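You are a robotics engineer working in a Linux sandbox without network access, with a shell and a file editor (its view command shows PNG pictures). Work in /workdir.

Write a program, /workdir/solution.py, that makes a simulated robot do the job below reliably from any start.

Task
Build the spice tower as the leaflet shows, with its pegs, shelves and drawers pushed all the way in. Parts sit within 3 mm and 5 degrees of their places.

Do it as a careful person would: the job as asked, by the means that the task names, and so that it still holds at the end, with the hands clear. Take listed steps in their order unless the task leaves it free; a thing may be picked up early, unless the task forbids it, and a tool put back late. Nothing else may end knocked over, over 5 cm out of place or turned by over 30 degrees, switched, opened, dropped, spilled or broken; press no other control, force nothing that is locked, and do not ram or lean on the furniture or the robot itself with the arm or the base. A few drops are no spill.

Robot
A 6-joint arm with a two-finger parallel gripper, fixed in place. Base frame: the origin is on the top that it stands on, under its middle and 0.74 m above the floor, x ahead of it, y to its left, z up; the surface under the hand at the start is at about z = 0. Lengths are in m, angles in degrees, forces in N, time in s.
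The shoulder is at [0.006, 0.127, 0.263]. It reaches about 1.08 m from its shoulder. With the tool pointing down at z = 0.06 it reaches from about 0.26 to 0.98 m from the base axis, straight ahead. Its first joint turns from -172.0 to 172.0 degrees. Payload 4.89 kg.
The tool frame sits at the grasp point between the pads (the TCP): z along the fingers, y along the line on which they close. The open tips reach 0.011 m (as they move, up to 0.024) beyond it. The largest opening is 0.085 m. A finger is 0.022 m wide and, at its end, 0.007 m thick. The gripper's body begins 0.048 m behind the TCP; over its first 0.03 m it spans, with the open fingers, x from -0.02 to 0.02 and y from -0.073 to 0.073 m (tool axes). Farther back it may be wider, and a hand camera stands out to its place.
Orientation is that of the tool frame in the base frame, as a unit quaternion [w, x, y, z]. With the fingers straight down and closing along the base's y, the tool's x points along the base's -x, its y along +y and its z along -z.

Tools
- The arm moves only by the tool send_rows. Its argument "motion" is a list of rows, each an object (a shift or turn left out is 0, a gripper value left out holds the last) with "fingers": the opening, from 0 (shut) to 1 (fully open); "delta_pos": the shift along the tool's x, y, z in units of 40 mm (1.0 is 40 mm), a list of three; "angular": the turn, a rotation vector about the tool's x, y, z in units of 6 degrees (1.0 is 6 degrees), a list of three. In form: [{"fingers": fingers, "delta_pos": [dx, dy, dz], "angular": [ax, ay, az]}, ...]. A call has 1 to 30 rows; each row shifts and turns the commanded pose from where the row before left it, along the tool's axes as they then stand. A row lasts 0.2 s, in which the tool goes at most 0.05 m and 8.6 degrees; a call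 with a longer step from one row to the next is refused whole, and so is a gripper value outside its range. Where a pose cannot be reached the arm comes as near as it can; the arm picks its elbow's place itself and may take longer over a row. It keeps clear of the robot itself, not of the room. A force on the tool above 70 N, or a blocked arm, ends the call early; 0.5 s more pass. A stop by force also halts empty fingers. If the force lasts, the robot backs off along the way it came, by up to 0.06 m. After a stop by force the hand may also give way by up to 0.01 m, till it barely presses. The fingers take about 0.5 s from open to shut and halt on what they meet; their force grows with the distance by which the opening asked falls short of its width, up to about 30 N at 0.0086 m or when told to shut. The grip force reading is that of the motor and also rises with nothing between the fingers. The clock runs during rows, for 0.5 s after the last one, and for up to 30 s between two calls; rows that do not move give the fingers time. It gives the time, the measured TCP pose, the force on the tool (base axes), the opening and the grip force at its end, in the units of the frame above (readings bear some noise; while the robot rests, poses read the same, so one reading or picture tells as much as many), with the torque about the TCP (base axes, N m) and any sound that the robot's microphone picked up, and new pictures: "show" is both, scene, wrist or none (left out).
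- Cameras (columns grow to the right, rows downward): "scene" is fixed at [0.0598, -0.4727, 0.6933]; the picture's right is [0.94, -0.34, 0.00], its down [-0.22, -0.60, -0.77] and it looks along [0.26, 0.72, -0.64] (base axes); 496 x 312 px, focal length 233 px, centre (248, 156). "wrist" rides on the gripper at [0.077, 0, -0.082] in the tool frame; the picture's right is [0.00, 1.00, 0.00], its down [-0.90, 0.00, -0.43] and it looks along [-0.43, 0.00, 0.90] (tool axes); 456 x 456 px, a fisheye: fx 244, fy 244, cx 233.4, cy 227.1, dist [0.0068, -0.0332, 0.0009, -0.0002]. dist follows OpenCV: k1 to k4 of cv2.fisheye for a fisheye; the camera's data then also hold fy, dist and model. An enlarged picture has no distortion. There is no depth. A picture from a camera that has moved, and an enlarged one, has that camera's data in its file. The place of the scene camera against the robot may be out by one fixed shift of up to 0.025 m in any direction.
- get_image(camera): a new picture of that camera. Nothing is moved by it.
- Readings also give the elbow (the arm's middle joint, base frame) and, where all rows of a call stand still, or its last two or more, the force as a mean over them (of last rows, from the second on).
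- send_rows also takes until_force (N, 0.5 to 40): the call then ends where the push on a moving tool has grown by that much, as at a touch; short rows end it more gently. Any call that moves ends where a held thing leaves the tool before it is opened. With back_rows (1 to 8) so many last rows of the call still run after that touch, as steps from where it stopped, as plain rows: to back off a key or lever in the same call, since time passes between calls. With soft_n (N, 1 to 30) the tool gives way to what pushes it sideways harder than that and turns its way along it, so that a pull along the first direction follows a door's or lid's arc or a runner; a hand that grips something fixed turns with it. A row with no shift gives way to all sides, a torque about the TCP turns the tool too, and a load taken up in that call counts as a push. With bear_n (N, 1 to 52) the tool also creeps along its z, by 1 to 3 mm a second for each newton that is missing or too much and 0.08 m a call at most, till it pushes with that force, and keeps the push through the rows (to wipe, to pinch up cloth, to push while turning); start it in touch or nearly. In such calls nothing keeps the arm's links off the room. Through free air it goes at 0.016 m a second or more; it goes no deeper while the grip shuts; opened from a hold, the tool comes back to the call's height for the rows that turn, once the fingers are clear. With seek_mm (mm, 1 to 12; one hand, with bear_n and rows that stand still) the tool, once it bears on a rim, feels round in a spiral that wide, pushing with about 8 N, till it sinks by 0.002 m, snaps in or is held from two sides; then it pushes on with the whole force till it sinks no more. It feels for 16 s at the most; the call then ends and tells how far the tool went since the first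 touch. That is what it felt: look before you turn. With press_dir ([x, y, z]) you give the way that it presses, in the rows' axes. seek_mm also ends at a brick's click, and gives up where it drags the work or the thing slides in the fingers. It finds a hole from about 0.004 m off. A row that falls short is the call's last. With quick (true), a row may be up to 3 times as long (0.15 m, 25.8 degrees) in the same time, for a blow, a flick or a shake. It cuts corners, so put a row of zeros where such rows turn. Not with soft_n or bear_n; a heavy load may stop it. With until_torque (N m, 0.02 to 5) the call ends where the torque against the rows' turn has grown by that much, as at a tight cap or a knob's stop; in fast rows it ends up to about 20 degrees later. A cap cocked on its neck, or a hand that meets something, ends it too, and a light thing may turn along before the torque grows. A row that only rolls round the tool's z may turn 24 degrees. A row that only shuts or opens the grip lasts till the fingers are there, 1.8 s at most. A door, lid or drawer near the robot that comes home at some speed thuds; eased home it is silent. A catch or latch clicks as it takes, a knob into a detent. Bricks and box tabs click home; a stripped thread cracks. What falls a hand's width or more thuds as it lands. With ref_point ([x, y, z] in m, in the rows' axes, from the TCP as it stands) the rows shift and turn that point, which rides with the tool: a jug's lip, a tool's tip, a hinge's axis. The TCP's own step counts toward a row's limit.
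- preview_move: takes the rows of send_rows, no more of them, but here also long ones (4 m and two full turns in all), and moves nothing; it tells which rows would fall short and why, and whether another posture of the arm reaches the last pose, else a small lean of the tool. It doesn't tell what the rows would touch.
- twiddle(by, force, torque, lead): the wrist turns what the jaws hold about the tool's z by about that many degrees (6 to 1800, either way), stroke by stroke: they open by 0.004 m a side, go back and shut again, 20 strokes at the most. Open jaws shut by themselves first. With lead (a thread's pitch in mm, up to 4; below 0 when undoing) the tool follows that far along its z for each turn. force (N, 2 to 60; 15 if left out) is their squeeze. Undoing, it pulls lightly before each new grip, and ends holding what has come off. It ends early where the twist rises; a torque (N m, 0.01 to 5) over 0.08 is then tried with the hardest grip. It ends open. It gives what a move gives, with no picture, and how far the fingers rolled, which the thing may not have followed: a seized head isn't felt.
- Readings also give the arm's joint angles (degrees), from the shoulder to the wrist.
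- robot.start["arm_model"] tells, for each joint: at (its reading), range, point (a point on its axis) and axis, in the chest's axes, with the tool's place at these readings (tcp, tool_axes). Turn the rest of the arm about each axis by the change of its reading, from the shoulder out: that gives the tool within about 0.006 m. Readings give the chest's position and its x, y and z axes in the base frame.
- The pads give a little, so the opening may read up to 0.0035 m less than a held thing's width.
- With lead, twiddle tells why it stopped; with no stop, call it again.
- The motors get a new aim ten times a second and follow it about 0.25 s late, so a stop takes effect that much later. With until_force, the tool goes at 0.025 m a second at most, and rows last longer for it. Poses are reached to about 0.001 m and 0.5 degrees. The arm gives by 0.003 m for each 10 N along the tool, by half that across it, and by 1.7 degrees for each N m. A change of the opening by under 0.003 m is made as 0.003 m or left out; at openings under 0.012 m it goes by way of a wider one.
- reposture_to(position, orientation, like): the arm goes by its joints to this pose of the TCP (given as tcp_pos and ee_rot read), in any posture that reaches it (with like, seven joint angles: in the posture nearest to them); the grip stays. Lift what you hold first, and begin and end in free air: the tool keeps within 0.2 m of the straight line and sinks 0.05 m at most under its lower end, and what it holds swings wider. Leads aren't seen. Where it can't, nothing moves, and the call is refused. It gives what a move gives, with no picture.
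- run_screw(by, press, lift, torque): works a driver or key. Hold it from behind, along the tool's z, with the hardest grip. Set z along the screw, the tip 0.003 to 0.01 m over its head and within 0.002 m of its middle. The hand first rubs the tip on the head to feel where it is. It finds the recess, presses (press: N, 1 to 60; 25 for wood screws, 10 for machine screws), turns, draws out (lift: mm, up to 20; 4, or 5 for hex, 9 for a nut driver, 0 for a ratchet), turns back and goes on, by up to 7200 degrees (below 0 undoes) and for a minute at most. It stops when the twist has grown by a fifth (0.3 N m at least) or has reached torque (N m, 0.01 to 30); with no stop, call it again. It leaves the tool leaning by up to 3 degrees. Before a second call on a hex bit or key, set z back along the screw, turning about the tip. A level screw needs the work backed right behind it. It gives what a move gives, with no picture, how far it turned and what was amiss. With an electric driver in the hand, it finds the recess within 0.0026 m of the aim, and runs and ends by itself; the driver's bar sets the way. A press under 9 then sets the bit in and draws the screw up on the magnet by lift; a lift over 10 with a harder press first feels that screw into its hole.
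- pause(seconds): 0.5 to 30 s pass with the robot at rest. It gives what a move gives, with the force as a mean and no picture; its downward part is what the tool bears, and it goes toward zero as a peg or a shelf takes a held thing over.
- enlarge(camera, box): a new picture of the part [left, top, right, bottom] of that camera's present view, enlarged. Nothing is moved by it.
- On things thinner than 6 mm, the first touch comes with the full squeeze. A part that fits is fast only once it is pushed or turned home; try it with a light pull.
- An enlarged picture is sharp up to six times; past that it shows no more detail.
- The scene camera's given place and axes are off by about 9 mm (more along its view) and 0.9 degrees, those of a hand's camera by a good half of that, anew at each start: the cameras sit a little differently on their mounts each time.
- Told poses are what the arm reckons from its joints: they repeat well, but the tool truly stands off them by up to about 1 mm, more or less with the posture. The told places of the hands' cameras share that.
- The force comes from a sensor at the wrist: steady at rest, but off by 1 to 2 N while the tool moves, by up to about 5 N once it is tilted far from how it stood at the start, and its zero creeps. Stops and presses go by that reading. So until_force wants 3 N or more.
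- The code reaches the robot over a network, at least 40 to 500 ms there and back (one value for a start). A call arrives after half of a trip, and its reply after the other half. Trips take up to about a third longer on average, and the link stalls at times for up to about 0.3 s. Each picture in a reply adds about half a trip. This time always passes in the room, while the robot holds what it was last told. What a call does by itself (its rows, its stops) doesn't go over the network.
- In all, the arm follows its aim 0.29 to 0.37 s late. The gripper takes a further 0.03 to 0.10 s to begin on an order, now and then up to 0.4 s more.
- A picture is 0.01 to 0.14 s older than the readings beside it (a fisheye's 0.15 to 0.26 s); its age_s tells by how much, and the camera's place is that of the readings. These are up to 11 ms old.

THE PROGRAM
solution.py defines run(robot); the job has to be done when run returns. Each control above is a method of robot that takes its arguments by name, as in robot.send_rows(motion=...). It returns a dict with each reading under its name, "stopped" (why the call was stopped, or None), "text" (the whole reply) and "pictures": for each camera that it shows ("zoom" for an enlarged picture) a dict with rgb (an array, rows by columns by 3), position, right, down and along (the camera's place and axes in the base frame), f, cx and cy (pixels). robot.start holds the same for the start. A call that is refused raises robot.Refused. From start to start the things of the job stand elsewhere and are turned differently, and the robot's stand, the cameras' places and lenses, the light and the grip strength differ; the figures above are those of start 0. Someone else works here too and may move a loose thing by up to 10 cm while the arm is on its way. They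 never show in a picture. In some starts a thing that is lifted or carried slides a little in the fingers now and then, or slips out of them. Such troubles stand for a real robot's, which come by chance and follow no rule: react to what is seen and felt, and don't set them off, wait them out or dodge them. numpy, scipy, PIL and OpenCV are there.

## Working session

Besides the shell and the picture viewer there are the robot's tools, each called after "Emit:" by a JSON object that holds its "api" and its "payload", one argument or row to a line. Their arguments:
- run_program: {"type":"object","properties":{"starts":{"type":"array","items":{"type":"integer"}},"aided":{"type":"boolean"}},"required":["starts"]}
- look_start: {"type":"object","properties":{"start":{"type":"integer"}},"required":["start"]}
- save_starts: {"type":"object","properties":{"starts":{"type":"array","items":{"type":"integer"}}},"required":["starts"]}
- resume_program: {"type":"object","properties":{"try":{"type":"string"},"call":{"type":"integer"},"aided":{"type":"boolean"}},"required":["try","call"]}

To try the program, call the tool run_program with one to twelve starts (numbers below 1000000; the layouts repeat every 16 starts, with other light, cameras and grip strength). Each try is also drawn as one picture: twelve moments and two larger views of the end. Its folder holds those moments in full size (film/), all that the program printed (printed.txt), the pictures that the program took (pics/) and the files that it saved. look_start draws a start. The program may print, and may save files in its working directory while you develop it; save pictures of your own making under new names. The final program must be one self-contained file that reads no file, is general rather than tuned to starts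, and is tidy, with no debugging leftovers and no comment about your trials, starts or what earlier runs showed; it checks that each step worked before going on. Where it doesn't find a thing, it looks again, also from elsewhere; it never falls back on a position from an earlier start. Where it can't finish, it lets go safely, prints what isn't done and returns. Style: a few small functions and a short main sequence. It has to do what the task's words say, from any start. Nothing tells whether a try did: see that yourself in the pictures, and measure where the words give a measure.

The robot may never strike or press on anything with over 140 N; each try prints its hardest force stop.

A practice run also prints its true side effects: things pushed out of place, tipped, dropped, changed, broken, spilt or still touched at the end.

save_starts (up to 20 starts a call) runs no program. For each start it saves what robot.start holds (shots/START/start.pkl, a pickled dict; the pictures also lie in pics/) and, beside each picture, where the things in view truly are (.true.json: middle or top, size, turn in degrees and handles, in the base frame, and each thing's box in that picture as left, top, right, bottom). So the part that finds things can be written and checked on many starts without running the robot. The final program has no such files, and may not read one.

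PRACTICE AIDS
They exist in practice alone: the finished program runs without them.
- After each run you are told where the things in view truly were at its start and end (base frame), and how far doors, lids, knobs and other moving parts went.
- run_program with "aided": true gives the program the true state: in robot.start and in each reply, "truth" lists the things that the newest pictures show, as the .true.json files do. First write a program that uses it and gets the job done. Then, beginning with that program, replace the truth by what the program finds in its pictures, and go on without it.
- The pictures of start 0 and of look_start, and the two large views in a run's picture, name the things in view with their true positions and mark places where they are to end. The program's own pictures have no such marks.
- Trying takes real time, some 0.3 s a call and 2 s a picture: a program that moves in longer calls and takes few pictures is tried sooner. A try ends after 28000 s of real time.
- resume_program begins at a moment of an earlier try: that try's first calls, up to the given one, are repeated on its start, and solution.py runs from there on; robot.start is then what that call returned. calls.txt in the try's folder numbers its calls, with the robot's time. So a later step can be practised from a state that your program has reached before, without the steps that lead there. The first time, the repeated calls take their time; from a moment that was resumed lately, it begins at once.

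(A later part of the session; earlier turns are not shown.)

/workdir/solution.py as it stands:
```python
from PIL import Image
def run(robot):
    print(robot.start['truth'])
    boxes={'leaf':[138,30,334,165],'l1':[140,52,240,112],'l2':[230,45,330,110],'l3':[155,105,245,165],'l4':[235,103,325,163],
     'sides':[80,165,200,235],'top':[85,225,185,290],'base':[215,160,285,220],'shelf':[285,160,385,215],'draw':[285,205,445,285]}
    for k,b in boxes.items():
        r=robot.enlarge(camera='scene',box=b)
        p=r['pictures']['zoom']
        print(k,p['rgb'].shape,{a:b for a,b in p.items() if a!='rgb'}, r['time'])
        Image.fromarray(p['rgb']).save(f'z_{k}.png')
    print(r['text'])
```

Emit:
{"api": "run_program", "payload": {
  "starts": [5],
  "aided": true
}}

```text
start 5: the program crashed; ended at 0 s after 1 calls; force stops 0; side effects: none; picture: runs/003_start5/film.png
truly, at the start (base frame, m): spice tower base middle [0.415, -0.34, 0.013], turned -5.0 degrees; grooved side middle [0.143, -0.324, 0.051], turned 96.0 degrees; locking peg middle [0.213, -0.413, 0.017], turned -101.0 degrees; sliding shelf middle [0.596, -0.336, 0.024], turned -1.0 degrees; grooved side middle [0.149, -0.376, 0.051], turned 96.0 degrees; locking peg middle [0.207, -0.508, 0.017], turned -83.0 degrees; sliding shelf middle [0.706, -0.338, 0.024], turned -1.0 degrees; tower top middle [0.111, -0.481, 0.027], turned 6.0 degrees; green spice drawer middle [0.648, -0.473, 0.032], turned -1.0 degrees; yellow spice drawer middle [0.777, -0.505, 0.031], turned -25.0 degrees; blue spice drawer middle [0.56, -0.471, 0.032], turned -1.0 degrees; spice tower leaflet middle [0.404, -0.126, 0.133], turned 2.0 degrees; tower drawer board middle [0.65, -0.41, 0.01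], turned -1.0 degrees
truly, at the end (base frame, m): spice tower base middle [0.415, -0.34, 0.013], turned -5.0 degrees; grooved side middle [0.143, -0.324, 0.051], turned 96.0 degrees; locking peg middle [0.213, -0.413, 0.017], turned -101.0 degrees; sliding shelf middle [0.596, -0.336, 0.024], turned -1.0 degrees; grooved side middle [0.149, -0.376, 0.051], turned 96.0 degrees; locking peg middle [0.207, -0.508, 0.017], turned -83.0 degrees; sliding shelf middle [0.706, -0.338, 0.024], turned -1.0 degrees; tower top middle [0.111, -0.481, 0.027], turned 6.0 degrees; green spice drawer middle [0.648, -0.473, 0.032], turned -1.0 degrees; yellow spice drawer middle [0.777, -0.505, 0.031], turned -25.0 degrees; blue spice drawer middle [0.56, -0.471, 0.032], turned -1.0 degrees; spice tower leaflet middle [0.404, -0.126, 0.133], turned 2.0 degrees; tower drawer board middle [0.65, -0.41, 0.01], turned -1.0 degrees
[{'name': 'spice tower base', 'centre': [0.415, -0.34, 0.013], 'size': [0.124, 0.116, 0.026], 'yaw': -5.0, 'tilt': 0, 'foot_top_z': [0.0, 0.026]}, {'name': 'grooved side', 'centre': [0.143, -0.324, 0.051], 'size': [0.012, 0.086, 0.217], 'yaw': 96.0, 'tilt': 90, 'foot_top_z': [0.008, 0.094]}, {'name': 'locking peg', 'centre': [0.213, -0.413, 0.017], 'size': [0.038, 0.014, 0.018], 'yaw': -101.0, 'tilt': 0, 'foot_top_z': [0.008, 0.026]}, {'name': 'sliding shelf', 'centre': [0.596, -0.336, 0.024], 'size': [0.068, 0.092, 0.008], 'yaw': -1.0, 'tilt': 0, 'foot_top_z': [0.02, 0.028]}, {'name': 'grooved side', 'centre': [0.149, -0.376, 0.051], 'size': [0.012, 0.086, 0.217], 'yaw': 96.0, 'tilt': 90, 'foot_top_z': [0.008, 0.094]}, {'name': 'locking peg', 'centre': [0.207, -0.508, 0.017], 'size': [0.038, 0.014, 0.018], 'yaw': -83.0, 'tilt': 0, 'foot_top_z': [0.008, 0.026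]}, {'name': 'sliding shelf', 'centre': [0.706, -0.338, 0.024], 'size': [0.068, 0.092, 0.008], 'yaw': -1.0, 'tilt': 0, 'foot_top_z': [0.02, 0.028]}, {'name': 'tower top', 'centre': [0.111, -0.481, 0.027], 'size': [0.116, 0.104, 0.038], 'yaw': 6.0, 'tilt': 0, 'foot_top_z': [0.008, 0.046]}, {'name': 'green spice drawer', 'centre': [0.648, -0.473, 0.032], 'size': [0.068, 0.108, 0.048], 'yaw': -1.0, 'tilt': 0, 'foot_top_z': [0.008, 0.056]}, {'name': 'yellow spice drawer', 'centre': [0.777, -0.505, 0.031], 'size': [0.068, 0.108, 0.048], 'yaw': -25.0, 'tilt': 11, 'foot_top_z': [-0.002, 0.064]}, {'name': 'blue spice drawer', 'centre': [0.56, -0.471, 0.032], 'size': [0.068, 0.108, 0.048], 'yaw': -1.0, 'tilt': 0, 'foot_top_z': [0.008, 0.056]}, {'name': 'spice tower leaflet', 'centre': [0.404, -0.126, 0.133], 'size': [0.42, 0.193, 0.265], 'yaw': 2.0, 'tilt': 0, 'foot_top_z': [0.0, 0.265]}, {'name': 'tower drawer board', 'centre': [0.65, -0.41, 0.01], 'size': [0.25, 0.245, 0.02], 'yaw': -1.0, 'tilt': 0, 'foot_top_z': [0.0, 0.02]}]
Traceback (most recent call last):
  File "solution.py", line 9, in run
    print(k,p['rgb'].shape,{a:b for a,b in p.items() if a!='rgb'}, r['time'])
                                                                   ~^^^^^^^^
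KeyError: 'time'
```

```bash
cd /workdir; sed -i "s/, r\['time'\])/)/" solution.py; ls -R runs/003_start5
```

```text
runs/003_start5:
calls.txt
film
film.png
pics
printed.txt
solution.py

runs/003_start5/film:
00_0s.png
01_0s.png
02_0s.png
03_0s.png
04_0s.png
05_0s.png
06_0s.png
07_0s.png
08_0s.png
09_0s.png
10_0s.png
11_0s.png

runs/003_start5/pics:
000_scene.json
000_scene.png
000_wrist.json
000_wrist.png
001_zoom.json
001_zoom.png
```

Emit:
{"api": "run_program", "payload": {
  "starts": [5],
  "aided": true
}}

```text
start 5: the program ran to its end; ended at 3 s after 10 calls; force stops 0; side effects: none; picture: runs/004_start5/film.png
truly, at the start (base frame, m): spice tower base middle [0.415, -0.34, 0.013], turned -5.0 degrees; grooved side middle [0.143, -0.324, 0.051], turned 96.0 degrees; locking peg middle [0.213, -0.413, 0.017], turned -101.0 degrees; sliding shelf middle [0.596, -0.336, 0.024], turned -1.0 degrees; grooved side middle [0.149, -0.376, 0.051], turned 96.0 degrees; locking peg middle [0.207, -0.508, 0.017], turned -83.0 degrees; sliding shelf middle [0.706, -0.338, 0.024], turned -1.0 degrees; tower top middle [0.111, -0.481, 0.027], turned 6.0 degrees; green spice drawer middle [0.648, -0.473, 0.032], turned -1.0 degrees; yellow spice drawer middle [0.777, -0.505, 0.031], turned -25.0 degrees; blue spice drawer middle [0.56, -0.471, 0.032], turned -1.0 degrees; spice tower leaflet middle [0.404, -0.126, 0.133], turned 2.0 degrees; tower drawer board middle [0.65, -0.41, 0.01], turned -1.0 degrees
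truly, at the end (base frame, m): spice tower base middle [0.415, -0.34, 0.013], turned -5.0 degrees; grooved side middle [0.143, -0.324, 0.051], turned 96.0 degrees; locking peg middle [0.213, -0.413, 0.017], turned -101.0 degrees; sliding shelf middle [0.596, -0.336, 0.024], turned -1.0 degrees; grooved side middle [0.149, -0.376, 0.051], turned 96.0 degrees; locking peg middle [0.207, -0.508, 0.017], turned -83.0 degrees; sliding shelf middle [0.706, -0.338, 0.024], turned -1.0 degrees; tower top middle [0.111, -0.481, 0.027], turned 6.0 degrees; green spice drawer middle [0.648, -0.473, 0.032], turned -1.0 degrees; yellow spice drawer middle [0.777, -0.505, 0.031], turned -25.0 degrees; blue spice drawer middle [0.56, -0.471, 0.032], turned -1.0 degrees; spice tower leaflet middle [0.404, -0.126, 0.133], turned 2.0 degrees; tower drawer board middle [0.65, -0.41, 0.01], turned -1.0 degrees
36,  0.    ]), 'down': array([-0.0563, -0.8828, -0.4664]), 'along': array([ 0.0297,  0.4655, -0.8846]), 'f': 432.8, 'cx': 275.7, 'cy': 291.2, 'age_s': 0.057}
l1 (312, 496, 3) {'position': array([ 0.4012, -0.4824,  0.5241]), 'right': array([ 0.998 , -0.0636,  0.    ]), 'down': array([-0.0563, -0.8828, -0.4664]), 'along': array([ 0.0297,  0.4655, -0.8846]), 'f': 928.9, 'cx': 535.7, 'cy': 523.0, 'age_s': 0.108}
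l2 (312, 496, 3) {'position': array([ 0.4012, -0.4824,  0.5241]), 'right': array([ 0.998 , -0.0636,  0.    ]), 'down': array([-0.0563, -0.8828, -0.4664]), 'along': array([ 0.0297,  0.4655, -0.8846]), 'f': 898.9, 'cx': 94.4, 'cy': 532.8, 'age_s': 0.103}
l3 (312, 496, 3) {'position': array([ 0.4012, -0.4824,  0.5241]), 'right': array([ 0.998 , -0.0636,  0.    ]), 'down': array([-0.0563, -0.8828, -0.4664]), 'along': array([ 0.0297,  0.4655, -0.8846]), 'f': 973.9, 'cx': 497.6, 'cy': 265.2, 'age_s': 0.078}
l4 (312, 496, 3) {'position': array([ 0.4012, -0.4824,  0.5241]), 'right': array([ 0.998 , -0.0636,  0.    ]), 'down': array([-0.0563, -0.8828, -0.4664]), 'along': array([ 0.0297,  0.4655, -0.8846]), 'f': 973.9, 'cx': 81.6, 'cy': 275.6, 'age_s': 0.072}
sides (312, 496, 3) {'position': array([ 0.4012, -0.4824,  0.5241]), 'right': array([ 0.998 , -0.0636,  0.    ]), 'down': array([-0.0563, -0.8828, -0.4664]), 'along': array([ 0.0297,  0.4655, -0.8846]), 'f': 774.1, 'cx': 694.4, 'cy': -25.9, 'age_s': 0.113}
top (312, 496, 3) {'position': array([ 0.4012, -0.4824,  0.5241]), 'right': array([ 0.998 , -0.0636,  0.    ]), 'down': array([-0.0563, -0.8828, -0.4664]), 'along': array([ 0.0297,  0.4655, -0.8846]), 'f': 898.9, 'cx': 790.4, 'cy': -331.2, 'age_s': 0.097}
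base (312, 496, 3) {'position': array([ 0.4012, -0.4824,  0.5241]), 'right': array([ 0.998 , -0.0636,  0.    ]), 'down': array([-0.0563, -0.8828, -0.4664]), 'along': array([ 0.0297,  0.4655, -0.8846]), 'f': 973.9, 'cx': 237.6, 'cy': -20.8, 'age_s': 0.081}
shelf (312, 496, 3) {'position': array([ 0.4012, -0.4824,  0.5241]), 'right': array([ 0.998 , -0.0636,  0.    ]), 'down': array([-0.0563, -0.8828, -0.4664]), 'along': array([ 0.0297,  0.4655, -0.8846]), 'f': 928.9, 'cx': -183.5, 'cy': -0.2, 'age_s': 0.096}
draw (312, 496, 3) {'position': array([ 0.4012, -0.4824,  0.5241]), 'right': array([ 0.998 , -0.0636,  0.    ]), 'down': array([-0.0563, -0.8828, -0.4664]), 'along': array([ 0.0297,  0.4655, -0.8846]), 'f': 580.6, 'cx': -114.7, 'cy': -119.9, 'age_s': 0.1}
3.10 times; it has an f, cx and cy of its own
```

```bash
cd /workdir; ls runs/004_start5 ; cat > dev/m.py <<'E'
import sys
from PIL import Image, ImageDraw
out=sys.argv[1]; cols=int(sys.argv[2]); sc=float(sys.argv[3]); fs=sys.argv[4:]
ims=[Image.open(f).convert('RGB') for f in fs]
w=int(max(i.width for i in ims)*sc); h=int(max(i.height for i in ims)*sc)
M=Image.new('RGB',(w*cols,h*((len(ims)+cols-1)//cols)))
for k,(i,f) in enumerate(zip(ims,fs)):
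    i=i.resize((int(i.width*sc),int(i.height*sc)),Image.BICUBIC); ImageDraw.Draw(i).text((2,2),f.split('/')[-1],fill=(255,0,255))
    M.paste(i,((k%cols)*w,(k//cols)*h))
M.save(out)
E
cd runs/004_start5; python3 ../../dev/m.py ../../view/a.png 2 1.7 pics/00[2-5]_zoom.png;  python3 ../../dev/m.py ../../view/b.png 2 1.7 pics/00[6-9]_zoom.png pics/010_zoom.png pics/001_zoom.png
```

```text
calls.txt
film
film.png
pics
printed.txt
solution.py
z_base.png
z_draw.png
z_l1.png
z_l2.png
z_l3.png
z_l4.png
z_leaf.png
z_shelf.png
z_sides.png
z_top.png
```

View /workdir/view/a.png

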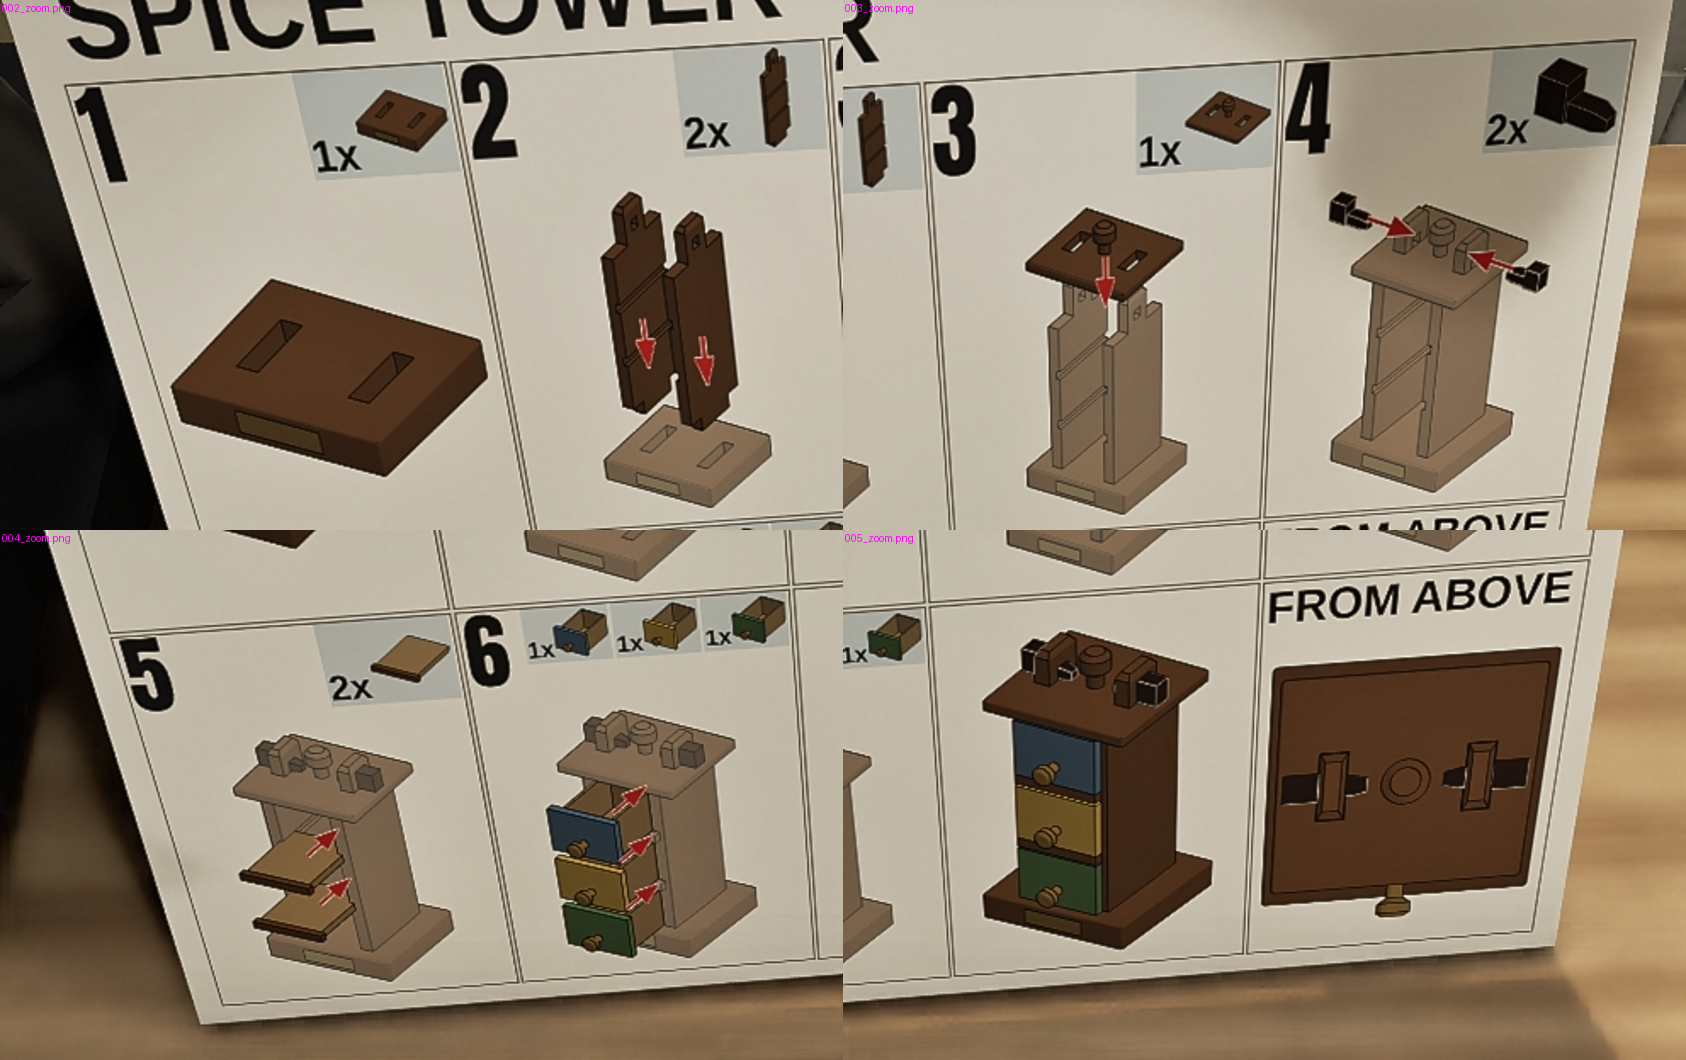

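View /workdir/view/b.png

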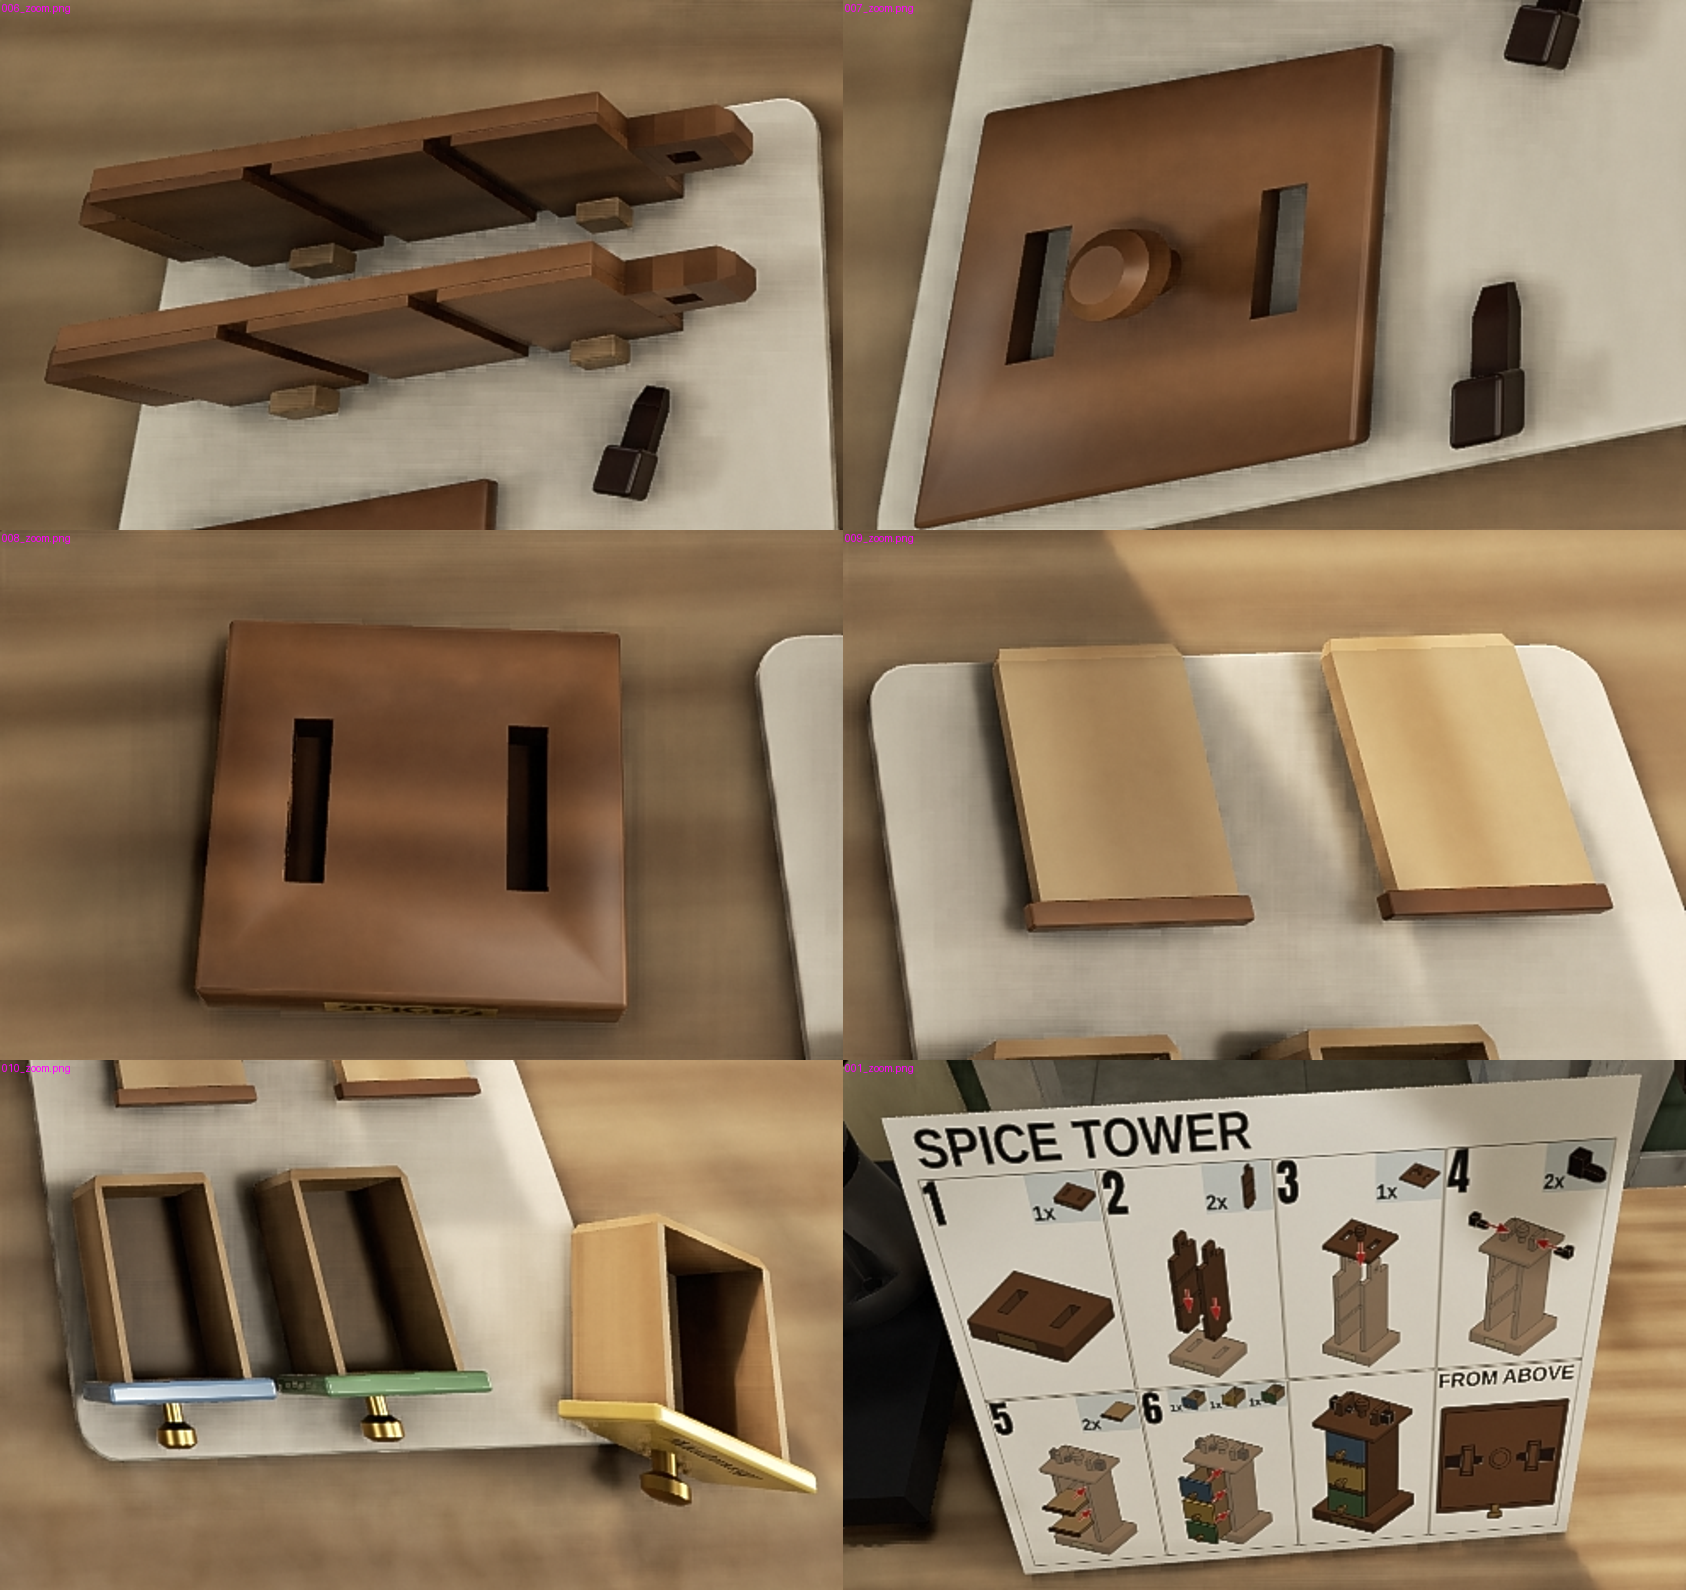

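View /workdir/runs/004_start5/film.png

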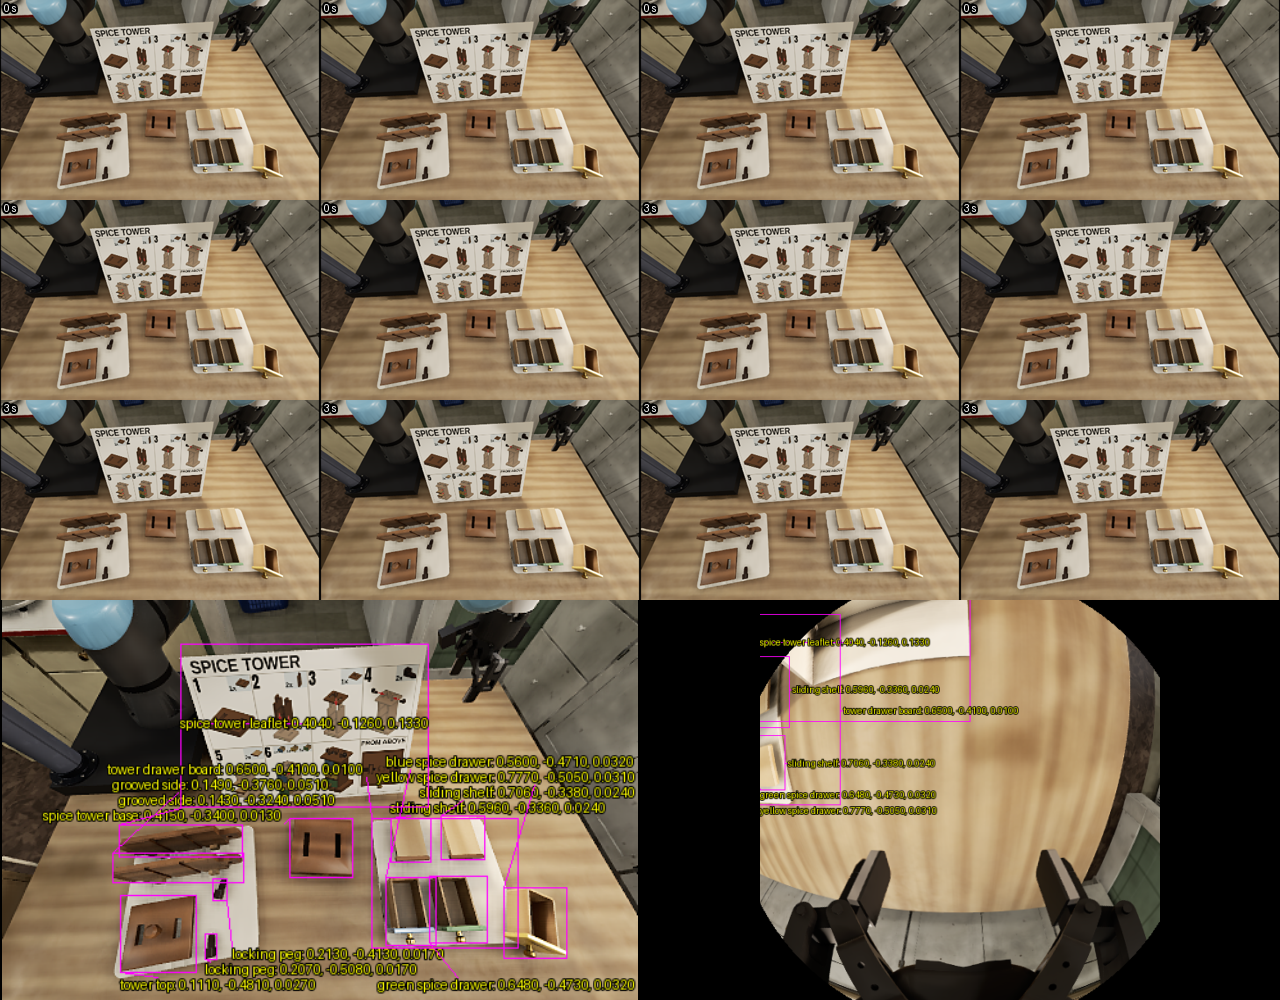

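```bash
cd /workdir; cat > dev/leaf.py <<'E'
import pickle, numpy as np, json
from PIL import Image, ImageDraw
M=Image.new('RGB',(480*4,360*4))
for i in range(16):
    s=pickle.load(open(f'shots/{i}/start.pkl','rb'))
    im=Image.fromarray(s['pictures']['scene']['rgb'])
    b=[t for t in json.load(open(f'shots/{i}/pics/000_scene.true.json'))['things'] if 'leaflet' in t['name']]
    if b:
        M.paste(im.crop(b[0]['box']).resize((480,360),Image.BICUBIC),((i%4)*480,(i//4)*360))
    w=s['pictures']['wrist']; print(i,w['cx'],w['cy'],w['f'],w['fy'],w['dist'],np.round(np.array(w['position'])-s['tcp_pos'],4),w['along'],w['right'], s['arm_model']['point'][0], s['arm_model']['range'][0])
M.save('view/a.png')
E
python3 dev/leaf.py; cat runs/004_start5/calls.txt
```

```text
0 233.4 227.1 244.0 244.0 [ 0.0068 -0.0332  0.0009 -0.0002] [-0.0763 -0.0005  0.0804] [ 0.4295  0.0016 -0.9031] [-0.0016  1.      0.0011] [0.06, 0.0, 0.0] [-170.0, 170.0]
1 233.4 227.1 244.0 244.0 [ 0.0068 -0.0332  0.0009 -0.0002] [-0.0765  0.0004  0.0802] [ 4.304e-01  7.000e-04 -9.026e-01] [-2.e-04  1.e+00  6.e-04] [0.06, 0.0, 0.0] [-170.0, 170.0]
2 233.4 227.1 244.0 244.0 [ 0.0068 -0.0332  0.0009 -0.0002] [-0.0796 -0.0003  0.0796] [ 4.321e-01 -5.000e-04 -9.018e-01] [-3.e-04  1.e+00 -7.e-04] [0.06, 0.0, 0.0] [-170.0, 170.0]
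3 233.4 227.1 244.0 244.0 [ 0.0068 -0.0332  0.0009 -0.0002] [-0.0774  0.0003  0.0801] [ 4.325e-01 -7.000e-04 -9.016e-01] [-0.0038  1.     -0.0027] [0.06, 0.0, 0.0] [-170.0, 170.0]
4 233.4 227.1 244.0 244.0 [ 0.0068 -0.0332  0.0009 -0.0002] [-0.0766  0.0004  0.0806] [ 4.313e-01  4.000e-04 -9.022e-01] [0.e+00 1.e+00 4.e-04] [0.06, 0.0, 0.0] [-170.0, 170.0]
5 233.4 227.1 244.0 244.0 [ 0.0068 -0.0332  0.0009 -0.0002] [-0.0771  0.0003  0.0808] [ 4.291e-01  5.000e-04 -9.033e-01] [-1.2e-03  1.0e+00 -1.0e-04] [0.06, 0.0, 0.0] [-170.0, 170.0]
6 233.4 227.1 244.0 244.0 [ 0.0068 -0.0332  0.0009 -0.0002] [-0.0767  0.0002  0.0806] [ 4.300e-01 -5.000e-04 -9.028e-01] [-0.0013  1.     -0.0012] [0.06, 0.0, 0.0] [-170.0, 170.0]
7 233.4 227.1 244.0 244.0 [ 0.0068 -0.0332  0.0009 -0.0002] [-0.0766  0.0005  0.0802] [ 4.290e-01 -4.000e-04 -9.033e-01] [1.e-03 1.e+00 1.e-04] [0.06, 0.0, 0.0] [-170.0, 170.0]
8 233.4 227.1 244.0 244.0 [ 0.0068 -0.0332  0.0009 -0.0002] [-0.0764  0.      0.0805] [ 4.284e-01  3.000e-04 -9.036e-01] [1.e-04 1.e+00 4.e-04] [0.06, 0.0, 0.0] [-170.0, 170.0]
9 233.4 227.1 244.0 244.0 [ 0.0068 -0.0332  0.0009 -0.0002] [-0.0767 -0.0005  0.0805] [ 4.328e-01  6.000e-04 -9.015e-01] [-1.2e-03  1.0e+00  2.0e-04] [0.06, 0.0, 0.0] [-170.0, 170.0]
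10 233.4 227.1 244.0 244.0 [ 0.0068 -0.0332  0.0009 -0.0002] [-0.0772 -0.0002  0.0803] [ 4.301e-01 -4.000e-04 -9.027e-01] [0.0031 1.     0.001 ] [0.06, 0.0, 0.0] [-170.0, 170.0]
11 233.4 227.1 244.0 244.0 [ 0.0068 -0.0332  0.0009 -0.0002] [-0.0786  0.0002  0.0804] [ 0.4286 -0.0013 -0.9034] [-5.0e-04  1.0e+00 -1.7e-03] [0.06, 0.0, 0.0] [-170.0, 170.0]
12 233.4 227.1 244.0 244.0 [ 0.0068 -0.0332  0.0009 -0.0002] [-0.0763 -0.0001  0.0805] [ 4.313e-01  6.000e-04 -9.022e-01] [-8.e-04  1.e+00  2.e-04] [0.06, 0.0, 0.0] [-170.0, 170.0]
13 233.4 227.1 244.0 244.0 [ 0.0068 -0.0332  0.0009 -0.0002] [-0.0765  0.0003  0.0805] [ 0.4305 -0.0011 -0.9026] [ 3.0e-04  1.0e+00 -1.1e-03] [0.06, 0.0, 0.0] [-170.0, 170.0]
14 233.4 227.1 244.0 244.0 [ 0.0068 -0.0332  0.0009 -0.0002] [-0.0774  0.0003  0.0804] [ 4.297e-01  6.000e-04 -9.029e-01] [-1.5e-03  1.0e+00 -1.0e-04] [0.06, 0.0, 0.0] [-170.0, 170.0]
15 233.4 227.1 244.0 244.0 [ 0.0068 -0.0332  0.0009 -0.0002] [-0.0763  0.0001  0.0802] [ 0.4309 -0.0015 -0.9024] [ 0.0013  1.     -0.001 ] [0.06, 0.0, 0.0] [-170.0, 170.0]
1 0.1 s enlarge
2 0.3 s enlarge
3 0.8 s enlarge
4 1.0 s enlarge
5 1.3 s enlarge
6 1.5 s enlarge
7 1.8 s enlarge
8 2.0 s enlarge
9 2.3 s enlarge
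10 2.6 s enlarge
```

View /workdir/view/a.png

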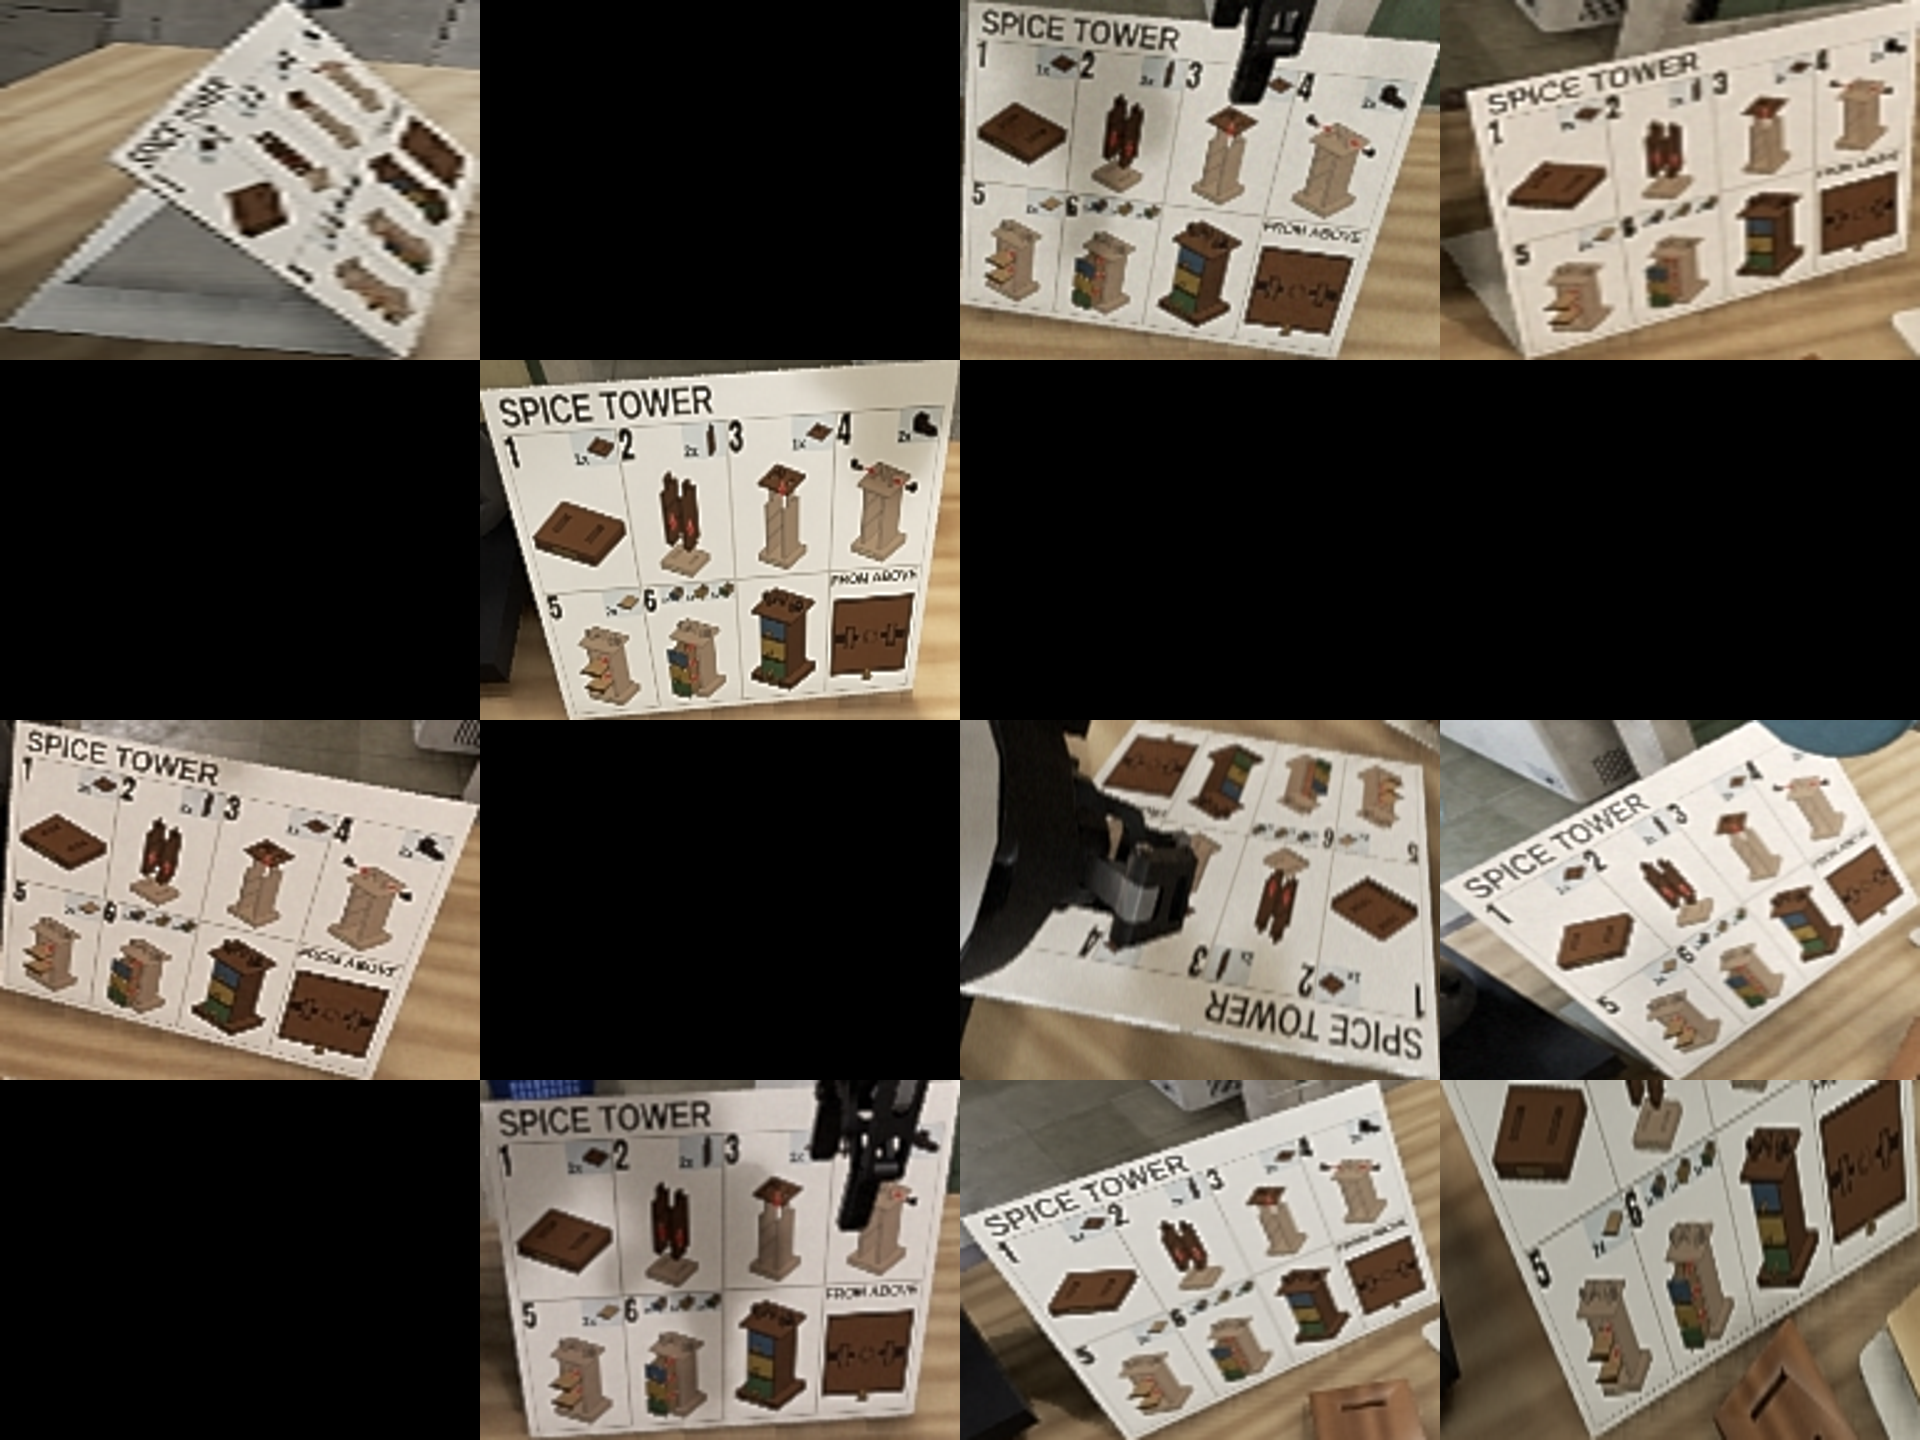

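```bash
cd /workdir; cat > dev/base0.py <<'E'
import pickle, time
import numpy as np
from scipy.spatial.transform import Rotation as Rot
np.set_printoptions(precision=4,suppress=True,linewidth=160)
def rot(axis,deg):
    a={'x':[1,0,0],'y':[0,1,0],'z':[0,0,1]}.get(axis) if isinstance(axis,str) else axis
    T=np.eye(4); T[:3,:3]=Rot.from_rotvec(np.radians(deg)*np.array(a,float)).as_matrix(); return T
def shift(x=0,y=0,z=0):
    T=np.eye(4); T[:3,3]=x,y,z; return T
inv=np.linalg.inv
DOWN=rot('y',180)
B=np.array([0.06,0,0.263]); UP,FORE,OFF,LINK,TOOL=0.425,0.392,0.127,0.1,0.242
LIM=np.array([[-170,170],[-95,112],[2,164],[-66,273],[-170,170],[-175,175]])
def ik(T):
    z=T[:3,2]; W=T[:3,3]-TOOL*z-B
    rho=np.hypot(*W[:2]); q1=np.arctan2(W[1],W[0])-np.arcsin(OFF/rho)
    er=np.array([np.cos(q1),np.sin(q1),0]); et=np.array([-er[1],er[0],0])
    n=np.cross(z,et); n/=np.linalg.norm(n)
    P=W-LINK*n; r,h=P@er,P[2]
    c=(r*r+h*h-UP**2-FORE**2)/(2*UP*FORE)
    if c>1: return None
    q3=np.arccos(c); q2=np.arctan2(r,h)-np.arctan2(FORE*np.sin(q3),UP+FORE*c)
    q4=q2+q3-np.arctan2(-n[2],n@er)
    q6=np.arctan2(T[:3,0]@np.cross(n,z),-T[:3,0]@n)
    return np.degrees([q1,q2,q3,q4,np.arccos(z@et),q6])
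def fk(q):
    return shift(*B)@rot('z',q[0])@rot('y',q[1])@shift(z=UP)@rot('y',q[2])@shift(z=FORE)@rot('y',-q[3])@shift(LINK,OFF,0)@rot('x',90-q[4])@DOWN@shift(z=TOOL)@rot('z',q[5])
def pose_of(r):
    T=np.eye(4); T[:3,:3]=Rot.from_quat(r['ee_rot'],scalar_first=True).as_matrix(); T[:3,3]=r['tcp_pos']; return T
def vec(T): return np.r_[T[:3,3]*1000,Rot.from_matrix(T[:3,:3]).as_rotvec(degrees=True)]
class Arm:
    def __init__(s,robot):
        s.robot=robot; s.r=robot.start; s.log=[]; s.truth={}
    @property
    def T(s): return pose_of(s.r)
    def rows(s,poses,start=None):
        A=s.T if start is None else start; out=[]
        for P in poses:
            d=vec(inv(A)@P); out.append({'delta_pos':list(d[:3]/40),'angular':list(d[3:]/6)}); A=P
        return out
    def send(s,rows,**kw):
        for i in range(0,len(rows),30):
            s.r=s.robot.send_rows(motion=rows[i:i+30],**kw)
            if s.r['stopped']: print('  stopped:',s.r['stopped']); break
        return s.r
    def line(s,G,step=25,turn=5,**kw):
        A=s.T; d=vec(inv(A)@G); n=int(max(1,np.ceil(np.linalg.norm(d[:3])/step),np.ceil(np.linalg.norm(d[3:])/turn)))
        P=[]
        for k in range(1,n+1):
            D=shift(*(d[:3]*k/n/1000)); D[:3,:3]=Rot.from_rotvec(d[3:]*k/n,degrees=True).as_matrix(); P.append(A@D)
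        return s.send(s.rows(P),**kw)
    def joint(s,G,**kw):
        qa,qb=ik(s.T),ik(G); 
        if qb is None: raise Exception('unreach')
        for n in range(1,200):
            P=[fk(qa+(qb-qa)*k/n) for k in range(1,n+1)]
            R=s.rows(P)
            if max(np.linalg.norm(r['delta_pos']) for r in R)<0.9 and max(np.linalg.norm(r['angular']) for r in R)<1.3: break
        return s.send(R,**kw)
    def grip(s,w,n=1):
        return s.send([{'fingers':min(1,w/0.085)}]*n)
    def rep(s,tag,G=None):
        r=s.r; print(tag,'t',r['time'],'p',r['tcp_pos'],'F',r['contact_force'],'M',r['ft_torque'],'w',r['grip_width'],r['grasp_force'],'' if G is None else ('err',np.round(vec(inv(G)@s.T),2)), r['stopped'] or '')
    def snap(s,tag,box=None,cam='wrist'):
        r=s.robot.get_image(camera=cam) if box is None else s.robot.enlarge(camera=cam,box=box)
        p=r['pictures'][cam if box is None else 'zoom']
        s.log.append(dict(tag=tag,pic=p,T=s.T,truth=r.get('truth'),w=s.r['grip_width'])); return p
    def save(s): pickle.dump(s.log,open('log.pkl','wb'))
CAM=np.array([0.077,0,-0.082])
def look(target,dist,yaw,lean=0):
    """camera axis through target, camera leaning from the vertical"""
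    R=rot('z',yaw)@rot('y',-lean+25.47)@DOWN
    ax=R[:3,:3]@[-0.43,0,0.903]
    R[:3,3]=np.array(target)-dist*ax-R[:3,:3]@CAM
    return R
E
cat > dev/e1.py <<'E'
def run(robot):
    a=Arm(robot); tr={}
    for t in robot.start['truth']: tr.setdefault(t['name'],[]).append(t)
    print(ik(a.T),robot.start['joint angles'],vec(inv(a.T)@fk(ik(a.T))))
    G=shift(z=0.2)@a.T; a.line(G); a.rep('up',G)
    for k in range(3):
        a.send([{'delta_pos':[0,0,0]}]); a.rep('still',G)
    for k in range(3):
        a.line(G); a.rep('again',G)
    c=[0.415,-0.34,0.026]
    G=shift(0.45,-0.42,0.33)@rot('z',-90)@DOWN; a.joint(G); a.rep('over',G); print(ik(a.T),a.r['joint angles'])
    a.snap('wide')
    for box in ([128,128,328,328],[0,100,200,300],[250,20,400,120]):
        p=a.snap('z',box); print({k:v for k,v in p.items() if k!='rgb'},p['rgb'].shape)
    for yaw,lean in ((-90,0),(0,0),(-180,0),(0,25),(-180,25),(60,25)):
        G=look(c,0.25,yaw,lean); print(ik(G)); a.joint(G); a.rep('look',G)
        a.send([{'delta_pos':[0,0,0]}]*2); a.rep('still',G)
        a.snap('base'); a.snap('base',[143,137,323,317])
    print(a.r['text'])
    a.save()
E
cat dev/base0.py dev/e1.py > solution.py; python3 -c "
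exec(open('dev/base0.py').read())
import pickle
for i in range(4):
    s=pickle.load(open(f'shots/{i}/start.pkl','rb')); T=pose_of(s); print(ik(T),s['joint angles'],vec(inv(T)@fk(ik(T))))
print(look([0.415,-0.34,0.026],0.25,0,0))
"
```

```text
[ 23.6186   8.2818  98.7729 107.0548  90.      23.6186] [22.8, 8.1, 0.0, 99.0, 107.1, 89.9, 22.8] [-0.  0. -0. -0. -0.  0.]
[-25.5608   1.6561 108.0565 109.7126  90.     -25.5608] [-26.4, 1.4, 0.0, 108.3, 109.7, 90.0, -26.4] [ 0.  0.  0. -0.  0. -0.]
[-43.1086   5.1665 104.2664 109.5165  89.9216 -43.2232] [-43.9, 4.9, 0.0, 104.5, 109.5, 90.0, -43.9] [ 0.  0.  0.  0.  0. -0.]
[-31.0293 -13.7047 123.2556 109.7677  90.1367 -31.3733] [-32.2, -14.1, 0.0, 123.5, 109.6, 90.1, -32.4] [ 0. -0. -0.  0. -0.  0.]
[[-0.9028  0.     -0.43    0.4493]
 [ 0.      1.      0.     -0.34  ]
 [ 0.43    0.     -0.9028  0.1689]
 [ 0.      0.      0.      1.    ]]
```

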